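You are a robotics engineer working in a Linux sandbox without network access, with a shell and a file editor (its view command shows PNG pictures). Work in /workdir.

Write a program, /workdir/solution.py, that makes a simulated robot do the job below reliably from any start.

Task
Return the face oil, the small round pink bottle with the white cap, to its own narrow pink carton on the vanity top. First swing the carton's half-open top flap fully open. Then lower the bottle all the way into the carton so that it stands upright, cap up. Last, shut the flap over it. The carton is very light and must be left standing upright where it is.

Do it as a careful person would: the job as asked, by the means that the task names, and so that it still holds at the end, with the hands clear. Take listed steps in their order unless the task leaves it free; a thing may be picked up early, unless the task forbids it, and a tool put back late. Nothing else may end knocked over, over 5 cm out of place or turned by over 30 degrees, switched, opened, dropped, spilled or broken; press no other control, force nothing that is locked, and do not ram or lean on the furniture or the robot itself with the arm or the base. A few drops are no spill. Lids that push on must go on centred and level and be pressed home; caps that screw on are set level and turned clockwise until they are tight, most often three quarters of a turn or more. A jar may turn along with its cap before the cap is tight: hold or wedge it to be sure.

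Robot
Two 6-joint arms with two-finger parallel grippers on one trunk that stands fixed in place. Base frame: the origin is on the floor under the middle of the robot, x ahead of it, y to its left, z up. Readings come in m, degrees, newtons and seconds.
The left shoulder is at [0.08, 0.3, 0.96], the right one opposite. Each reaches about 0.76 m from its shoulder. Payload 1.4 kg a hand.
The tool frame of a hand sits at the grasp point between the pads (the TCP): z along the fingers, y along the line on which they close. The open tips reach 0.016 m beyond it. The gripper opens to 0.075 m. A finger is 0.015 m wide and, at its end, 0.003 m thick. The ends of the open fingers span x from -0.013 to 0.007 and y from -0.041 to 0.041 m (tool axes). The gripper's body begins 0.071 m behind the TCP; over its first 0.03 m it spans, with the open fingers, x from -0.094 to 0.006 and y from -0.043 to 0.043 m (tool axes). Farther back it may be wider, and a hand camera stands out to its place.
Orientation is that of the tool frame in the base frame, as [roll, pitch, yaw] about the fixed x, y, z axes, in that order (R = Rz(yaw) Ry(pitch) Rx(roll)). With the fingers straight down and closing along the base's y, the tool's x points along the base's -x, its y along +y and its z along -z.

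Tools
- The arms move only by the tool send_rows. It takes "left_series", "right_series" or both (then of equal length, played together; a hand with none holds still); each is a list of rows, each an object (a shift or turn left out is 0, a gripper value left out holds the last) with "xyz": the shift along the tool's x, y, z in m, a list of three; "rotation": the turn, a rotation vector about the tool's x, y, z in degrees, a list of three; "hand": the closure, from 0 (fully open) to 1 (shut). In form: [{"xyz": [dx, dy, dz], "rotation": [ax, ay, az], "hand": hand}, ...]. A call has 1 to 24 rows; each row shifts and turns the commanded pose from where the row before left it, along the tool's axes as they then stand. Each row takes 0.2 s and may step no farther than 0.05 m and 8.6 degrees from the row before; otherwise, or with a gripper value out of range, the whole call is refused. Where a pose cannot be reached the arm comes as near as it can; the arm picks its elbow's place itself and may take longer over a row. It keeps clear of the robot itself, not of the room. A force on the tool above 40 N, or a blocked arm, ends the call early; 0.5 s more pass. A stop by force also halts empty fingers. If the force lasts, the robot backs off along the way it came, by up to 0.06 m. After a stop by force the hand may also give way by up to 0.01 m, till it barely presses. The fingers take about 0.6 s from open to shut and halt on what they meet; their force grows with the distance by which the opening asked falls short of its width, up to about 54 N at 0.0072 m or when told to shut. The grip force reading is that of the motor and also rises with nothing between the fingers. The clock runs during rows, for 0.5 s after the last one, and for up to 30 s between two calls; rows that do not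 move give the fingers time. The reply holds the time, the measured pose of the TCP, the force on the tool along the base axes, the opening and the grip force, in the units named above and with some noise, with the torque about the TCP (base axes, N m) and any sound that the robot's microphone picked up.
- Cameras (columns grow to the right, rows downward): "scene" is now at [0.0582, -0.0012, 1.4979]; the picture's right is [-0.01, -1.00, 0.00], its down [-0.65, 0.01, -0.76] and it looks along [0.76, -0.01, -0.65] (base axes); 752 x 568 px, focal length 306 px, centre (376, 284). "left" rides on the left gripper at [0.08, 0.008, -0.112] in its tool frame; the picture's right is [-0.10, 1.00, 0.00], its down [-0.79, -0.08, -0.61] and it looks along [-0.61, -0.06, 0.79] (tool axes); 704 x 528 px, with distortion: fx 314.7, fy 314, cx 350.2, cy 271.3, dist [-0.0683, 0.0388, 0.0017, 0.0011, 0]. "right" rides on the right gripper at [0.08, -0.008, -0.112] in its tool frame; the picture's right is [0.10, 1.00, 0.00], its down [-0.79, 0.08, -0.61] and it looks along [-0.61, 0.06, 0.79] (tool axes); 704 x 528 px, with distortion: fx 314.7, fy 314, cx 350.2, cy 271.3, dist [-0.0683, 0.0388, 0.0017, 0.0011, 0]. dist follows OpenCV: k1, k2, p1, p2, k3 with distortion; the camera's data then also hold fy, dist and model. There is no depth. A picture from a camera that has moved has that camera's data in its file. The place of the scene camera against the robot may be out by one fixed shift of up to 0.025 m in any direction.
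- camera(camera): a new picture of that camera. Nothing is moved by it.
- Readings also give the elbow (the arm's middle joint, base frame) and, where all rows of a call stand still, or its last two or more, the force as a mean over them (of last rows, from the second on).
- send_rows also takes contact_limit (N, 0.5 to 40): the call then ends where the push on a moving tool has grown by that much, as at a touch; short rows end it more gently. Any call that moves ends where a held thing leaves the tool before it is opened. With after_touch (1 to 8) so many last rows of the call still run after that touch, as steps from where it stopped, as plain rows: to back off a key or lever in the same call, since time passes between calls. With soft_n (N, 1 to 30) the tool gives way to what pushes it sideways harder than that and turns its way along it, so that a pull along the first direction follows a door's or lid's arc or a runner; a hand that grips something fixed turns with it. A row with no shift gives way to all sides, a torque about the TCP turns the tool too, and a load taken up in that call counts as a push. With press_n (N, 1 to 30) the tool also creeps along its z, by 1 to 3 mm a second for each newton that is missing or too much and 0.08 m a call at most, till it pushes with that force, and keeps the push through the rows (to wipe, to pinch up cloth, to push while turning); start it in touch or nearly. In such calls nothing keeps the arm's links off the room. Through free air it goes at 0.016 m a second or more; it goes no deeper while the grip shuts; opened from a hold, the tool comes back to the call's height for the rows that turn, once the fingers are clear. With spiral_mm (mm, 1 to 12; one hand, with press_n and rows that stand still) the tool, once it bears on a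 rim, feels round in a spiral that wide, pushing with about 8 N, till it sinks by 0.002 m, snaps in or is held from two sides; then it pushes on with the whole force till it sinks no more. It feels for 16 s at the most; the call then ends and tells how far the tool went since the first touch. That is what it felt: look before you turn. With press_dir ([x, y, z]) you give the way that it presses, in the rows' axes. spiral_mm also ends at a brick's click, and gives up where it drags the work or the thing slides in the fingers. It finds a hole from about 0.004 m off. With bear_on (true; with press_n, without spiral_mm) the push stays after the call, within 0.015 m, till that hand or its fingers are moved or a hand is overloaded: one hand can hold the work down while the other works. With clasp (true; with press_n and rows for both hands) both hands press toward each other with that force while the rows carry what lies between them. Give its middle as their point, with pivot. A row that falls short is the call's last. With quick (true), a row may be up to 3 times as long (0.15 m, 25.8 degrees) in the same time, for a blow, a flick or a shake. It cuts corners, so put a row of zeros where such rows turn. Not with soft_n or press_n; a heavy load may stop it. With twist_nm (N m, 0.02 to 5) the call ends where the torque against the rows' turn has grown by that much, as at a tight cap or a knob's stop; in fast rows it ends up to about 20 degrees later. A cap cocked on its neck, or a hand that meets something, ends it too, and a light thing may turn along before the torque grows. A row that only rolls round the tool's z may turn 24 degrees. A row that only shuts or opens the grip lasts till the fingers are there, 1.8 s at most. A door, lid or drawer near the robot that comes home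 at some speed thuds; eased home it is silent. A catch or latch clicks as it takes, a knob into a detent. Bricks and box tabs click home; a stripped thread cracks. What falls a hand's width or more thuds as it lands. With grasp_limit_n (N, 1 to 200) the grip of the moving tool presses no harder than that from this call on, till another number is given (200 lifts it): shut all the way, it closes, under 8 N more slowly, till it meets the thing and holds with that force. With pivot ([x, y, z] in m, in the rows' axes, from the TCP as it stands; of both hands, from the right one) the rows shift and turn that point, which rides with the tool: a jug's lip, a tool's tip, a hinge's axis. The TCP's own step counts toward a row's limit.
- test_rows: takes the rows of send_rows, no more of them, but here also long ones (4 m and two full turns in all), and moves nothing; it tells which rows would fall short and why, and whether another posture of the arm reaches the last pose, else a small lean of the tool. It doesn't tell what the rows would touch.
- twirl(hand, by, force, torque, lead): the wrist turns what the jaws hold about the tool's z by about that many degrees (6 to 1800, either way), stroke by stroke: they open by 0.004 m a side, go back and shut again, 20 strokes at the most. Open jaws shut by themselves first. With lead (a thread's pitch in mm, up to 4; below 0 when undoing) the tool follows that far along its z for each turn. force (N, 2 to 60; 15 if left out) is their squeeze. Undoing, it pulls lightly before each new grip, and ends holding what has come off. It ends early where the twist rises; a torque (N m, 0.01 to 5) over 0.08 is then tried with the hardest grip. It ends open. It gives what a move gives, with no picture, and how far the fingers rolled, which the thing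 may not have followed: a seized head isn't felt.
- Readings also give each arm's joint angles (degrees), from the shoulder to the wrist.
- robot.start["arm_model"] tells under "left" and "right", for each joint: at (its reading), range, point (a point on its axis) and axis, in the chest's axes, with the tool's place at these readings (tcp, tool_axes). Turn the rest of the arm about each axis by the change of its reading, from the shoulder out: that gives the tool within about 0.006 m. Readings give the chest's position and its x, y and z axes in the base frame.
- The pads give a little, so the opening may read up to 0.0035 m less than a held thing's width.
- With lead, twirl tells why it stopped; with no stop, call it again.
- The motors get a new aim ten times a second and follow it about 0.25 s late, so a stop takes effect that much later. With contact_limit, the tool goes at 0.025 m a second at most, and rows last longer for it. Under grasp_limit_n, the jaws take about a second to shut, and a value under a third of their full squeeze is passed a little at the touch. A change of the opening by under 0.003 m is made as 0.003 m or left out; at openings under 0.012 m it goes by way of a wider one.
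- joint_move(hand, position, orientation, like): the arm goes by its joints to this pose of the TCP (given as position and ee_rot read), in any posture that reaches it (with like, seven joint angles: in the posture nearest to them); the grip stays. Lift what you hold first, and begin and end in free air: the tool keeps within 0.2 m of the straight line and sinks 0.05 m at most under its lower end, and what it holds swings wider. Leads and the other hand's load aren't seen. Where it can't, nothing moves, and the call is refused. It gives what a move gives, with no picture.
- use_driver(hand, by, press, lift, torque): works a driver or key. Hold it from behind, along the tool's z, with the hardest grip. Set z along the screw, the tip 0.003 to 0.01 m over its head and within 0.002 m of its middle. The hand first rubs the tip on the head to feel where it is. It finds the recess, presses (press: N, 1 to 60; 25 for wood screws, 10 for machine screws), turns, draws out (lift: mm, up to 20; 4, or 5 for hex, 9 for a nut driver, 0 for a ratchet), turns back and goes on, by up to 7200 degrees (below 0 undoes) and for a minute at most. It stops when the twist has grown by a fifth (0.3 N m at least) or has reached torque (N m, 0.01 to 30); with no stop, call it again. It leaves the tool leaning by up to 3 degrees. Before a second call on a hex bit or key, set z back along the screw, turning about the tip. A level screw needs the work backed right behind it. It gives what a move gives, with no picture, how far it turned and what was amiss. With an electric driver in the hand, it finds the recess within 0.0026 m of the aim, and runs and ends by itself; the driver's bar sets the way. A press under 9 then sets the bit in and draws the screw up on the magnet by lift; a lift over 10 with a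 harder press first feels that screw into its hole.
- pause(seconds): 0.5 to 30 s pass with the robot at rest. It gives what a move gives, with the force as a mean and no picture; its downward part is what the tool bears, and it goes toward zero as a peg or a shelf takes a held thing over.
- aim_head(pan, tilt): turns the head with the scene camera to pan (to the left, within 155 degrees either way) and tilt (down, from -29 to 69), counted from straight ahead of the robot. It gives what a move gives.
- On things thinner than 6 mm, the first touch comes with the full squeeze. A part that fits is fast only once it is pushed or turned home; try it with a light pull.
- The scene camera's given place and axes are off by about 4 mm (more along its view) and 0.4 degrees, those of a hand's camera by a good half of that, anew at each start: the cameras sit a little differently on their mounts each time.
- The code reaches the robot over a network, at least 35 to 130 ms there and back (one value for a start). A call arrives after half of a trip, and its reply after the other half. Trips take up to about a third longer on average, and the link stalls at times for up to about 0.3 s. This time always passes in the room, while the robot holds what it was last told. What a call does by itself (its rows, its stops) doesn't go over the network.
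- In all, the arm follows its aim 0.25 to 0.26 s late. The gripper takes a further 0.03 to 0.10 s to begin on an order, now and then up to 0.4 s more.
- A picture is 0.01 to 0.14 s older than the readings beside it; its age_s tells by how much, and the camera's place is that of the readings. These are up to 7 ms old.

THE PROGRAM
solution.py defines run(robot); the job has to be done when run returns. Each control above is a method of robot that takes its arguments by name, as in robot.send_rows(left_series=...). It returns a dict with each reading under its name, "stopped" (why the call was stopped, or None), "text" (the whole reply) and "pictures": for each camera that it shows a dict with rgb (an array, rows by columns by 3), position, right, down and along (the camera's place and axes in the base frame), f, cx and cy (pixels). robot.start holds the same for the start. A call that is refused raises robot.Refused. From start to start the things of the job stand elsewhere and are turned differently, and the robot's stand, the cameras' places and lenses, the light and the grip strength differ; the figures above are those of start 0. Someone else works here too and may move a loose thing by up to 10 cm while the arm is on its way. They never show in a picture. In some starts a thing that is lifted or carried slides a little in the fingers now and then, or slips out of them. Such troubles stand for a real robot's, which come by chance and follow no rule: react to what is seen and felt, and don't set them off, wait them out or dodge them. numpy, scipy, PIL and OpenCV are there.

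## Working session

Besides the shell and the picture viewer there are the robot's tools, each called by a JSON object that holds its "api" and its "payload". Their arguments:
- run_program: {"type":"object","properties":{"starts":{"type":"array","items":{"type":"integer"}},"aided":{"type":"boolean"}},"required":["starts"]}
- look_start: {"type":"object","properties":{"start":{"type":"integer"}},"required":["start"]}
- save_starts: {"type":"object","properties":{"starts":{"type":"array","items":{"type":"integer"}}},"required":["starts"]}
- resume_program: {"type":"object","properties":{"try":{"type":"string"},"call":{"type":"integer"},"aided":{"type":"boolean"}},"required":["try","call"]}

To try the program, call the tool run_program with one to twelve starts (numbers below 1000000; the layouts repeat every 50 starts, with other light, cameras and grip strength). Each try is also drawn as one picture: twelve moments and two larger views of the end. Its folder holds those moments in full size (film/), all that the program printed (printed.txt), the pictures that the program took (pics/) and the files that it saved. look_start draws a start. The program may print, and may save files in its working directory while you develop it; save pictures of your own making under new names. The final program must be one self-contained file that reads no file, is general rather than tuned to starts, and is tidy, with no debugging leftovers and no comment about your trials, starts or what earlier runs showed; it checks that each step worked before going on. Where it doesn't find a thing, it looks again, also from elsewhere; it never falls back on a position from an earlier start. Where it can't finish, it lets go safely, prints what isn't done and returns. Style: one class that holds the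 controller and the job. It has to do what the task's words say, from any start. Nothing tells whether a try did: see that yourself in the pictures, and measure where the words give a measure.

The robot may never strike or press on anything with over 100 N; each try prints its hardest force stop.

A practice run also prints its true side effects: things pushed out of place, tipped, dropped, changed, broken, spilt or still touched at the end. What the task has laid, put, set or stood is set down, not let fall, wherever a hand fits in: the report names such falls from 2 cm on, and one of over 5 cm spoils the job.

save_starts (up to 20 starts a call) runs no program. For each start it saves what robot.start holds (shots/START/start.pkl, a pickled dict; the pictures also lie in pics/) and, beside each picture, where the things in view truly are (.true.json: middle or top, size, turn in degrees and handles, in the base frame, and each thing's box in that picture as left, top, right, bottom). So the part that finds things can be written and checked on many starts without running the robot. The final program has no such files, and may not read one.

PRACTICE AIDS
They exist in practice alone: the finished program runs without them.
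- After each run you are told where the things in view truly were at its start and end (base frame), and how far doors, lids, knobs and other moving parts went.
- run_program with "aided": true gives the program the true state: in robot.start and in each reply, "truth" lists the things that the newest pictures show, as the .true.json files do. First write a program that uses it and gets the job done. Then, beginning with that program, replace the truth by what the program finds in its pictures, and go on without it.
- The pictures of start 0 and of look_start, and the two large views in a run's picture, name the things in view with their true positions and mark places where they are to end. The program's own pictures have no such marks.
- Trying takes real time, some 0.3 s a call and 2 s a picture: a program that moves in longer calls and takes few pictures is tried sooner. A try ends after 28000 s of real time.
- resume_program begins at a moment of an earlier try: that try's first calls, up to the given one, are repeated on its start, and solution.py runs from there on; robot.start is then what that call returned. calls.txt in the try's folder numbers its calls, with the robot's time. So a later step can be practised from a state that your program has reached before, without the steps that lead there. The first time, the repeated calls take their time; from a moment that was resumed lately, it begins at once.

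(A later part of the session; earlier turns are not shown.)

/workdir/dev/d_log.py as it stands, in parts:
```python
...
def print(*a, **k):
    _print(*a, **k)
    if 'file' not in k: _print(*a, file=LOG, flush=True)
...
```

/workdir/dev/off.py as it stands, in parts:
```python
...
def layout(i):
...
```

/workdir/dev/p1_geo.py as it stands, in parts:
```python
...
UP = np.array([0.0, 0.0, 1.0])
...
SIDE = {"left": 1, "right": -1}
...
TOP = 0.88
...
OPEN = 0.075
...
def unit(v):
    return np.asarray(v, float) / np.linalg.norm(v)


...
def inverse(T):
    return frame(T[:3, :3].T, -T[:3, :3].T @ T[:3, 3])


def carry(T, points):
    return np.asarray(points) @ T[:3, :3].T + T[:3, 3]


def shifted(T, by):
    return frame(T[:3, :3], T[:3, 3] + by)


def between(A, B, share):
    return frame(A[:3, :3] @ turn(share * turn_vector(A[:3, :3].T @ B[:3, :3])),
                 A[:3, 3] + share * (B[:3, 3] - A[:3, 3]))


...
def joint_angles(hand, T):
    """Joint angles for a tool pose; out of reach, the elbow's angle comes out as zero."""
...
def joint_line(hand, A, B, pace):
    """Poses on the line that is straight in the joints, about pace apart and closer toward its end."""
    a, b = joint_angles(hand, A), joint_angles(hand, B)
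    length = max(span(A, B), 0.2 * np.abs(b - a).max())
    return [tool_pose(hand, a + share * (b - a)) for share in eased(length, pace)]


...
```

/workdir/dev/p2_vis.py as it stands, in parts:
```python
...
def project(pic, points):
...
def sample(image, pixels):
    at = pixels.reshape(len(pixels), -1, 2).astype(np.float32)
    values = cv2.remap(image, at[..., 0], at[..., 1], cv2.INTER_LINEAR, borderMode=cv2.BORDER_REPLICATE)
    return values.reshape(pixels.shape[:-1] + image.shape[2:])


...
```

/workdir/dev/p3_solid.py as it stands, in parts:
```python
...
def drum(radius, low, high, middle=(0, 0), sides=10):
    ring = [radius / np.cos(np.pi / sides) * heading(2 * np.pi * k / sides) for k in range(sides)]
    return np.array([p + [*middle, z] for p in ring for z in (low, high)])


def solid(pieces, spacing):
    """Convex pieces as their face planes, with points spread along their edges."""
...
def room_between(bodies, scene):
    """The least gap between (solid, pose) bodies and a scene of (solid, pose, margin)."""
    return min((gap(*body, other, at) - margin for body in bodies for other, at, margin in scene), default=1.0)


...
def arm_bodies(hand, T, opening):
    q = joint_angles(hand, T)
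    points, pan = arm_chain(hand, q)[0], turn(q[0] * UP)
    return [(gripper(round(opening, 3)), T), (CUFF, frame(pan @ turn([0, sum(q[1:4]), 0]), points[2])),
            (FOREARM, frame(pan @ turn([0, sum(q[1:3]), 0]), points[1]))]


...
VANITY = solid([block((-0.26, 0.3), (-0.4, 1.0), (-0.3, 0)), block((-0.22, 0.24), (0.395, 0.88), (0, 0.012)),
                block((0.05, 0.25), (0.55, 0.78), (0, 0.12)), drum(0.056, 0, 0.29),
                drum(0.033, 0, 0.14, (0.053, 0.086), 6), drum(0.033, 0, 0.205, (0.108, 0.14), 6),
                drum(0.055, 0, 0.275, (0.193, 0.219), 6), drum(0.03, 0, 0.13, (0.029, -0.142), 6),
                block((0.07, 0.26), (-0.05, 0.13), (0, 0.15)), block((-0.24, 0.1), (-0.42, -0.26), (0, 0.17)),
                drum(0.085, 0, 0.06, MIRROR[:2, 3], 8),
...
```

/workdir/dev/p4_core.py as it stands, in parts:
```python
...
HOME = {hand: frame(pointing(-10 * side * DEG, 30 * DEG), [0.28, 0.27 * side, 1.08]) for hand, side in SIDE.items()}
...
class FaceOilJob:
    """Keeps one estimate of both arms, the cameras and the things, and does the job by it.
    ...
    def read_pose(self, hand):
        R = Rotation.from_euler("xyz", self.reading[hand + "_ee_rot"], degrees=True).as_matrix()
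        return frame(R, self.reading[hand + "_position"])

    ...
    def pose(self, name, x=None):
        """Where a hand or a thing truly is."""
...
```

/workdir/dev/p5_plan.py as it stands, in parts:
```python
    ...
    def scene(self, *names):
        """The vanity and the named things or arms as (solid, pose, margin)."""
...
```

```bash
cd /workdir/dev; python3 v.py 030_start116 76 90 ' go ,squeeze' | cut -c1-200; python3 ov2.py 030_start116:32:b 030_start116:33:b 030_start116:34:b 030_start116:35:b 030_start116:36:b 030_start116:37:b 030_start116:40:b 030_start116:41:b; cat mock.py; cat off.py
```

```text
c76 #29 L b b.84/124 c.96/209 f.90/46 su 1.6 fl 161/160 box+0+3 +1° @589,135,24 t0 bot+0+3+0 z0 t0/0
c78 #30 L b b.82/122 c.96/219 f.85/48 su 1.7 fl 161/160 box-0+4 +1° @589,135,24 t0 bot+0+3+0 z0 t0/0
c80 #31 L b b.80/124 c.94/228 f.85/49 su 1.5 fl 161/160 box-0+4 +1° @589,135,24 t0 bot+0+3+0 z0 t0/0
c84 #32 L b b.86/114 c.92/203 f.63/53 su 2.0 fl 161/160 box-0+4 +1° @589,135,24 t0 bot+0+4+0 z20 t1/2
c84 >> lower_bottle
c84 route L 3 [0.56 .159 1.118] (-35 58 -1) doubt .0005
c87 route R 1 [0.515 .058 1.051] (52 62 0) doubt .0018
c89 #33 R c b.81/28 c.87/153 f.87/39 su .9 fl 161/160 box-0+4 +1° @589,135,24 t0 bot-0+4-1 z130 t1/1
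c90 #34 L b b.71/120 c.45/38 f.92/49 su .8* fl 161/160 box-0+4 +1° @589,135,24 t0 bot-4+7-1 z130 t4/1
# kinematic mock of the whole job
from off import *
import sys,traceback
from multiprocessing import Pool
class Ref(Exception): pass
class M(FaceOilJob):
    def opening(s,h): return s.op[h]
    def follow(s,hand,poses,free=True):
        for T in poses:
            q=joint_angles(hand,T); s.jr=min(s.jr,np.minimum(q-LOW,HIGH-q).min())
            s.vr=min(s.vr,(room_between(arm_bodies(hand,T,s.op[hand]),s.scene(OTHER[hand])),s.where+':'+'<'.join(f.name for f in traceback.extract_stack()[-2:-5:-1])))
        s.arms[hand].angles=np.clip(joint_angles(hand,poses[-1]),LOW,HIGH); s.n+=1
    def lean(s,h,f): pass
    def doubt(s,h): return .002
    def squeeze(s,h,o,**k): s.op[h]=o if not k else (girth(inverse(s.pose(h))@s.pose('bottle')) if k['grasp_limit_n']>5 else s.op[h]-.01)
    def look(s,c,n): return True
    def read_flap(s,*a): return True
    def find(s,c,n): return True
    def cap_in_carton(s): return s.carrier is None and "bottle" not in s.base
    def survey(s): pass
    def check_packed(s,*a): pass
    def hold_carton(s,h):
        try: super().hold_carton(h)
        except RuntimeError as e:
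            if 'fingertips' not in str(e): raise
    def plan_parking(s,*a): s.notes+=' PARK'; return super().plan_parking(*a)
    def plan_stages(s,*a): p=super().plan_stages(*a); s.notes+=' f%.1f'%p.cost; return p
    def lowering(s,h,held,only=None):
        p=super().lowering(h,held,only)
        if only is not None and p.cost<np.inf: s.notes+=' drop%.0f'%(p.lowest*1e3-2)
        return p
def one(i):
    s=layout(i%50); s.__class__=M; s.op={h:OPEN for h in SIDE}; s.robot.Refused=Ref; s.n=0; s.jr=9; s.vr=(9,''); s.notes=''; t=time.time()
    if i>=50:
        g=np.random.default_rng(i); name=('bottle','carton')[i//50%2]; other=('carton','bottle')[i//50%2]; V=s.scene()[0][1][:3,3]
        while 1:
            p=s.pose(name)[:3,3]+g.uniform(.04,.1)*heading(g.uniform(0,7)); r=p-V
            if -.21<r[0]<.02 and .1<r[1]<.37 and np.linalg.norm(p-s.pose(other)[:3,3])>.07: break
        s.put(name,frame(s.pose(name)[:3,:3],p),[1e-3]*6); s.notes+=' mv '+name
    try:
        for s.where in ('take_stock','open_flap','pack_bottle','shut_flap','draw_back'): getattr(s,s.where)()
        r='ok'
    except Exception as e: r='FAIL %s %r @%s'%(s.where,e,' < '.join('%s'%f.name for f in traceback.extract_tb(e.__traceback__)[:0:-1]))
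    return '%3d %s n%d jr%.1f room%.1f(%s)%s %.0fs'%(i,r,s.n,s.jr/DEG,s.vr[0]*1e3,s.vr[1] if s.vr[0]<0 else '',s.notes,time.time()-t)
if __name__=='__main__':
  a=[int(i) for i in sys.argv[1:] if ':' not in i]+[k for i in sys.argv[1:] if ':' in i for k in range(*map(int,i.split(':')))]
  with Pool(2) as P:
    for o in P.imap(one,a): print(o,flush=True)
import os; os.environ['OMP_NUM_THREADS']='1'; os.environ['OPENBLAS_NUM_THREADS']='1'
from lib import *
import pickle,json,time
class R: pass
def layout(i):
    r=R(); r.start=pickle.load(open(f'/workdir/shots/{i}/start.pkl','rb')); s=FaceOilJob(r)
    d={x['name']:x for x in json.load(open(f'/workdir/shots/{i}/pics/000_scene.true.json'))['things']}
    pic=prepare(r.start['pictures']['scene']); pic.camera='scene'
    c=d.get('paper towel roll',{'centre':[.635,-.15]})['centre']
    s.roll=SimpleNamespace(pic=pic,pixel=project(pic,carry(inverse(pic.pose),[c[0],c[1],ROLL_TOP])))
    s.put('carton',frame(turn((d['oil box']['yaw']+90)*DEG*UP),[*d['oil box']['top'][:2],TOP]),[1e-3]*6)
    s.put('bottle',frame(None,[*d['face oil bottle']['centre'][:2],TOP]),[1e-3]*6)
    for h,sg in SIDE.items(): s.arms[h].angles=joint_angles(h,frame(pointing(-10*sg*DEG,30*DEG),[0.28,0.27*sg,1.08]))
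    return s
def ang(R): 
    return '(%4.0f %2.0f %3.0f)'%(np.arctan2(R[1,2],R[0,2])/DEG,np.arccos(-R[2,2])/DEG,np.arctan2(R[2,1],-R[2,0])/DEG)
```

View /workdir/m.png

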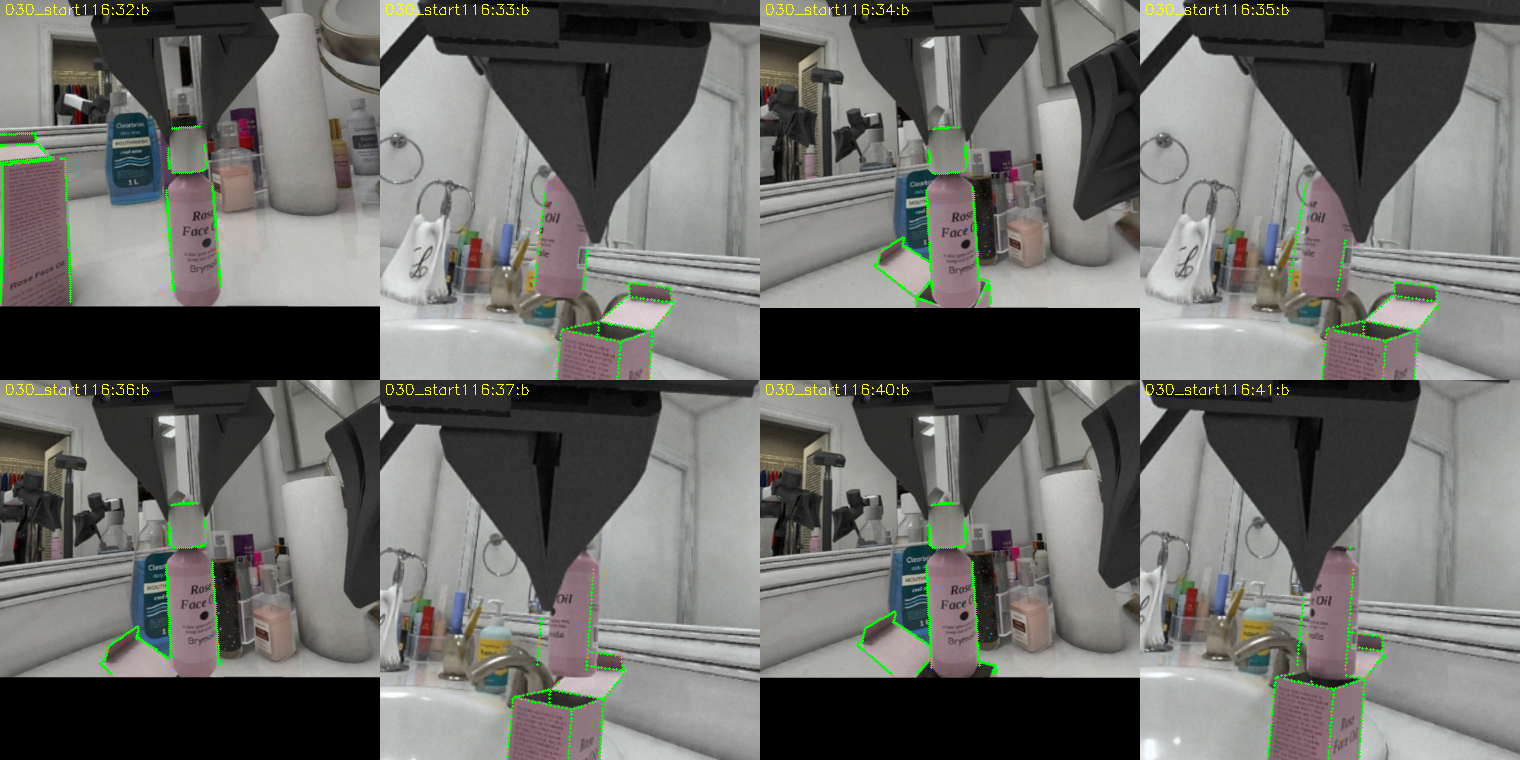

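```bash
cd /workdir/dev; cat > t24.py <<'EOF'
# true bottle in the estimated hand frame while carried
from ov2 import *
for run in sys.argv[1:]:
    L=pickle.load(open(f'/workdir/runs/{run}/log.pkl','rb')); out=[]
    for e in L:
        if e['carrier'] and 'face oil bottle' in e['truth']:
            s=FaceOilJob.__new__(FaceOilJob); s.x,s.base,s.carrier=e['x'],e['base'],e['carrier']; s.arms={h:SimpleNamespace(**a) for h,a in e['arms'].items()}
            b=e['truth']['face oil bottle']; T=s.pose(s.carrier); d=np.array(b['centre'])-T[:3,3]; hd=unit(T[:3,2]*[1,1,0])
            v='%.0f,%.0f,%.0f/%d'%(d@hd*1e3,d@np.cross(UP,hd)*1e3,d[2]*1e3,b['tilt'])
            if not out or out[-1]!=v: out.append(v)
        elif out and out[-1]!='|': out.append('|')
    print(run,' '.join(out))
EOF
python3 t24.py 028_start69 028_start97 025_start97 025_start69 $(cd ../runs; ls -d 030*)
cat > t25.py <<'EOF'
from off import *
for i in (9,10,11,0,13):
    s=layout(i); r=s.robot; sc=s.scene()
    for h in SIDE:
        s.arms[h].angles=joint_angles(h,s.read_pose(h)); T=s.pose(h); G=shifted(T,(TOP+.09-T[2,3])*UP)
        P=[between(T,G,k) for k in (0,.33,.66,1)]+joint_line(h,G,HOME[h],.03)[:-4]
        V=solid(VANITY.pieces[3:],.1); sc=[(V,sc[0][1],0)]
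        print(i,h,sc[0][1][:2,3].round(3),[[round(room_between([b],sc)*1e3) for b in arm_bodies(h,p,OPEN)] for p in P])
EOF
python3 t25.py | grep right; python3 mock.py 13
```

```text
028_start69 2,3,-64/1 1,2,-63/2 1,5,-63/1 2,5,-62/1 1,3,-63/1 | 6,7,-61/1 5,7,-60/2 7,6,-60/0 7,9,-60/1 6,7,-60/0 | -2,1,-64/2 -3,1,-63/3 -2,2,-63/1 -3,4,-64/1 | 5,10,-63/3 4,9,-62/3 7,10,-63/1 5,7,-61/0 7,8,-62/1 | -1,3,-61/1 -1,3,-61/2 -2,3,-61/1 -1,3,-61/1 -1,5,-61/1 | 2,9,-64/1 2,9,-64/2 -3,2,-64/0 -4,3,-63/0 -3,3,-63/1 | 3,9,-62/2 3,10,-61/2 4,9,-62/1 3,9,-60/1 2,7,-61/1 | -2,2,-65/1 -4,1,-64/2 -2,3,-64/1 -2,2,-63/1 -2,2,-64/1 | 3,10,-63/2 2,10,-63/3 4,9,-63/1 5,10,-61/1 4,8,-63/0 | 3,9,-63/1 3,10,-63/2 -1,2,-61/1 -2,3,-62/1 -2,2,-63/1 |
028_start97 6,-0,-63/2 4,-1,-62/2 7,1,-63/1 7,-1,-60/0 7,0,-60/0 | 5,-1,-65/2 4,0,-65/3 6,1,-65/1 7,-2,-64/0 6,-0,-64/0 | 7,-1,-63/2 6,-0,-62/3 7,-2,-63/1 8,0,-61/0 7,-0,-61/1 | 4,-2,-67/2 2,-1,-65/3 5,0,-66/0 5,-2,-65/0 5,0,-64/0 | 4,-0,-66/2 4,-1,-65/2 5,0,-65/0 6,-2,-64/0 7,-0,-63/1 | 5,-0,-63/2 | 3,-1,-64/2 3,-0,-63/2 3,-2,-64/2 3,-0,-63/2 3,-2,-62/2 | 4,-1,-65/1 3,-2,-64/2 3,0,-65/1 4,-3,-64/1 4,-1,-64/1 | 2,-1,-64/2 1,-2,-63/3 3,-2,-64/1 3,1,-62/1 3,-3,-63/1 | 1,-0,-67/1 1,-1,-65/2 0,-0,-66/2 2,0,-64/1 1,-3,-65/2 | 2,-1,-63/2 2,0,-62/3 3,0,-63/1 4,-2,-62/0 4,-0,-62/0 | 3,-2,-62/2 2,-2,-60/3 4,-2,-61/1 4,-3,-60/1 4,3,-61/1 |
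025_start97 5,0,-66/2 6,0,-65/1 5,-2,-64/1 6,0,-64/1 | 5,-2,-66/1 3,-2,-66/2 4,-2,-67/2 9,-1,-66/3 5,-0,-67/0 5,-0,-69/0 4,-1,-68/1 3,-1,-70/1 4,-1,-68/1 5,-1,-65/1 6,-1,-66/0 7,-1,-65/0 6,-0,-65/0 |
025_start69 5,6,-65/1 2,7,-63/2 4,8,-65/1 4,7,-65/1 |
030_start109 9,-6,-64/2 7,-10,-61/1 7,-10,-63/1 8,-11,-62/1 8,-11,-63/1 8,-10,-64/2 8,-11,-63/1 8,-10,-63/1 9,-10,-64/1 11,-12,-63/1 10,-12,-63/1 8,-12,-62/1 9,-12,-63/1 9,-12,-63/0 9,-12,-62/1 9,-13,-63/1 9,-13,-62/1 9,-13,-63/0 9,-12,-64/0 11,-12,-63/1 11,-12,-62/1 10,-13,-62/1 10,-12,-62/1 12,-11,-62/1 11,-12,-63/1 |
030_start110 8,4,-64/2 5,4,-64/1 6,3,-63/1 11,4,-63/4 11,4,-62/4 7,5,-62/2 6,5,-62/1 6,6,-62/2 6,5,-62/2 7,4,-61/2 7,5,-61/2 7,5,-62/1 6,4,-62/1 6,5,-62/2 8,3,-62/2 8,3,-63/2 8,4,-62/2 9,4,-62/2 |
030_start111 8,-2,-61/1 8,-2,-60/1 8,-3,-57/1 8,-3,-59/1 9,-4,-60/0 9,-3,-60/0 8,-3,-60/1 7,-3,-60/0 7,-4,-59/0 7,-5,-59/1 8,-3,-59/1 8,-2,-59/0 9,-3,-60/0 12,-2,-60/4 14,-3,-60/4 14,-5,-59/4 15,-7,-60/4 |
030_start113 
030_start114 12,4,-65/2 10,5,-63/2 10,4,-60/2 9,5,-61/2 11,5,-62/0 11,4,-63/0 10,6,-63/0 10,5,-63/0 11,6,-63/0 12,5,-62/0 11,4,-63/0 11,5,-63/0 11,7,-62/0 11,5,-63/0 12,5,-63/0 |
030_start115 9,-5,-61/1 10,-6,-60/0 10,-5,-60/0 10,-6,-59/0 10,-6,-60/0 10,-6,-59/0 9,-5,-60/1 9,-6,-60/1 10,-8,-59/1 9,-7,-59/1 9,-5,-59/0 9,-7,-60/0 10,-5,-59/0 11,-5,-59/0 12,-6,-59/0 12,-6,-60/0 12,-6,-59/1 |
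030_start116 5,-2,-68/2 7,-3,-66/1 7,-3,-65/1 10,-4,-66/2 10,-3,-65/2 10,-3,-67/2 10,-3,-66/2 11,-3,-66/3 12,-3,-65/3 -24,1,-61/27 -25,1,-63/27 -25,1,-62/27 7,-5,-70/1 5,-5,-72/1 4,-4,-65/1 4,-3,-65/0 4,-4,-65/0 3,-3,-66/0 4,-3,-66/0 4,-6,-66/0 4,-5,-65/0 4,-5,-66/0 4,-4,-66/0 4,-3,-66/0 6,-4,-67/0 6,-4,-66/1 7,-4,-66/1 7,-5,-66/1 7,-4,-66/1 |
030_start117 9,20,-62/2 16,16,-59/1 16,16,-60/1 16,18,-59/1 16,17,-60/1 15,16,-60/1 16,17,-59/1 17,18,-58/0 17,17,-59/0 17,18,-59/1 17,17,-59/1 17,17,-60/1 16,18,-60/1 19,18,-59/1 18,18,-60/1 |
9 right [ 0.635 -0.15 ] [[26, -10, 31], [14, -14, 45], [26, -14, 53], [20, -14, 58], [12, -5, 68], [22, 17, 85], [17, 45, 107], [33, 63, 119], [45, 74, 130]]
10 right [ 0.635 -0.15 ] [[26, -10, 31], [14, -14, 45], [25, -14, 53], [20, -15, 58], [11, -6, 67], [24, 16, 84], [18, 45, 107], [33, 63, 118], [45, 74, 130]]
11 right [ 0.635 -0.15 ] [[27, -10, 31], [13, -14, 45], [26, -14, 53], [19, -14, 58], [11, -5, 68], [23, 16, 84], [18, 45, 107], [33, 63, 119], [44, 74, 130]]
0 right [ 0.635 -0.25 ] [[27, 24, 78], [37, 28, 73], [48, 30, 85], [30, 27, 85], [20, 38, 90], [26, 60, 100], [42, 96, 116], [75, 119, 154], [86, 125, 160]]
13 right [ 0.585 -0.35 ] [[35, 60, 103], [33, 58, 107], [41, 61, 107], [46, 72, 107], [26, 82, 112], [42, 92, 133], [40, 120, 168], [89, 130, 176], [113, 150, 191]]
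 13 FAIL open_flap RuntimeError("the hands can't get at the flap") @plan_flap < open_flap n8 jr10.4 room15.6() finf finf finf finf 160s
```

```bash
cd /workdir/dev; cat > t26.py <<'EOF'
from off import *
s=layout(13); pic=s.roll.pic; V=s.scene()[0][1]; H=[]
st=0.0012; xs=np.arange(.3,-.3,-st); ys=np.arange(1.0,.25,-st)
G=np.stack(np.meshgrid(xs,ys,[0.],indexing='ij'),-1)[:,:,0]
im=sample(pic.rgb,project(pic,carry(inverse(pic.pose)@V,G)))[...,::-1].clip(0,255).astype(np.uint8).copy()
P=lambda x,y:(int((1.0-y)/st),int((.3-x)/st))
cv2.rectangle(im,P(-.22,.395),P(.24,.88),(0,255,0),1)
d=drum(.24,0,0,(.01,.635),14)[::2]; cv2.polylines(im,[np.array([P(*p[:2]) for p in d])],True,(0,0,255),1)
cv2.imwrite('/workdir/m.png',im)
EOF
python3 t26.py; python3 v.py 030_start111 88 130 'squeeze' | cut -c1-150
```

```text
c88 #34 L b b.70/119 c.31/26 f.59/50 su 3.8* fl 161/160 box-0+2 +0° @609,58,35 t0 bot-3+5-2 z127 t4/1
c89 #35 R c b.84/55 c.91/151 f.92/36 su 5.2 fl 161/160 box-0+2 +0° @609,58,35 t0 bot-0+4-2 z127 t1/1
c90 go L [0.6026 .063 1.1085] miss [-1.9 .7 -0.1] F [-3.1, 1.3, -1.6]
c91 #36 L b b.73/119 f.87/47 su 1.6 fl 161/160 box-0+2 +0° @609,58,35 t0 bot-1+4-1 z126 t0/0
c92 #37 R c b.88/54 c.90/151 f.86/24 su 2.3 fl 161/160 box+0+2 +0° @609,58,35 t0 bot+0+4-1 z126 t0/0
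c93 go L [0.6027 .0631 1.1015] miss [-0.7 1.1 -3.9] F [3.9, -1.4, 2.2]
c94 #38 L b b.76/120 c.14/13 f.78/55 su .7* fl 161/160 box-0+2 +0° @609,58,35 t0 bot-4+5-2 z116 t4/1
c95 #39 R c b.72/54 c.93/141 f.95/22 su 5.1 fl 161/160 box+0+2 +0° @609,58,35 t0 bot-0+4-2 z116 t2/1
c96 go L [0.603 .063 1.1006] miss [ .7 .2 -7.3] F [6.2, -2.0, 2.4]
c97 #40 L b b.72/123 c.17/20 f.81/59 su 1.3 fl 161/160 box+0+2 +0° @609,58,35 t0 bot-0+4-1 z112 t1/0
c98 #41 R c b.81/54 c.95/133 f.97/20 su 2.2 fl 161/160 box+0+3 +0° @609,58,35 t0 bot+1+4-1 z112 t1/0
c99 go L [0.6032 .0631 1.0866] miss [-1.3 -0.7 -6.5] F [6.2, -2.3, 1.5]
c100 #42 L b b.73/116 c.51/83 f.43/65 su 3.2 fl 161/160 box+0+2 +0° @609,58,35 t0 bot-2+4-1 z99 t2/1
c101 #43 R c b.78/51 c.95/139 f.89/21 su 2.4 fl 161/160 box+0+2 +0° @609,58,35 t0 bot-1+3-2 z99 t1/1
c102 go L [0.6033 .063 1.0596] miss [-2.1 .6 -4.9] F [5.7, -2.6, 1.6]
c103 #44 L b b.83/80 c.75/140 f.65/57 su 2.9* fl 161/160 box+0+3 +0° @609,58,35 t0 bot-4+5-1 z74 t4/0
c104 #45 R c b.36/37 c.97/138 f.91/23 su .5 fl 161/160 box+0+3 +0° @609,58,35 t0 bot-4+5-1 z74 t4/0
c105 go L [0.6018 .0637 1.0328] miss [-0.4 1.2 -3. ] F [4.3, -2.1, 1.2]
c106 #46 L b b.78/40 c.91/206 f.66/65 su 2.5 fl 161/160 box-1+4 +0° @610,57,35 t0 bot-4+6-1 z48 t0/4
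c107 #47 R c b.35/21 c.94/137 f.94/23 su 2.6 fl 161/160 box-1+4 +0° @610,57,35 t0 bot-4+6-0 z47 t0/4
c108 go L [0.6016 .0639 1.0113] miss [-1. -1. 2.2] F [-1.1, .4, 1.6]
c109 #48 L b b.81/20 c.76/218 f.61/60 su 3.1 fl 161/160 box-2+7 -2° @611,54,37 t0 bot-4+9-1 z32 t0/4
c110 #49 R c b.47/8 c.96/137 f.98/23 su .7* fl 161/160 box-1+4 +0° @611,54,37 t0 bot-4+9-1 z32 t0/4
c111 go L [0.6029 .061 1.0043] miss [-2.1 .2 .2] F [-1.8, 1.8, .8]
c112 go L [0.6029 .061 1.0003] miss [-0.4 -0.6 .8] F [0.3, 1.1, 1.3]
c114 go L [0.5935 .0643 1.0318] miss [ 3.4 -2.2 7.7] F [0.4, .3, -1.0]
c114 route L 1 [0.478 .108 1.051] (-24 50 0) doubt .0024
c116 cap#50 True
c116 >> shut_flap
c116 PLAN flap c1.4 0 c0.8 push L(-91 84 -40)
c116 route L 1 [0.479 .103 1.051] (-24 50 0) doubt .0016
c117 route R 1 [ .538 -0.008 1.047] (45 50 0) doubt .0012
c119 #51 R c c.79/131 f.94/39 su 1.4 fl 161/160 box-1+3 +0° @613,50,40 t0
c119 >> push_flap
c120 route L 2 [0.61 .14 .989] (-50 84 -40) doubt .0016
c123 #52 L c c.89/128 f.67/38 su 2.7 fl 161/160 box-2+3 +1° @613,50,40 t0
c124 go L [0.6233 .1227 .9887] miss [1.2 1.3 1.2] F [-5.4, .6, .3]
c125 #53 L c c.94/148 f.64/31 su 1.8 fl 161/160 box-1+3 +1° @613,50,40 t0
c126 go L [0.631 .1133 .9887] miss [0.8 1.3 1.8] F [-5.1, 1.5, -0.4]
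c127 #54 L c c.96/162 f.61/30 su .6 fl 161/160 box-1+3 +1° @613,50,40 t0
c128 go L [0.6348 .1086 .9887] miss [ .2 -0.2 1.2] F [-4.8, .7, -0.1]
c129 #55 L c c.96/173 f.62/26 su .6 fl 161/160 box-1+3 +1° @613,50,40 t0
c130 go L [0.6349 .1086 .9887] miss [-0.1 -0.3 -2.8] F [-3.1, .5, .9]
```

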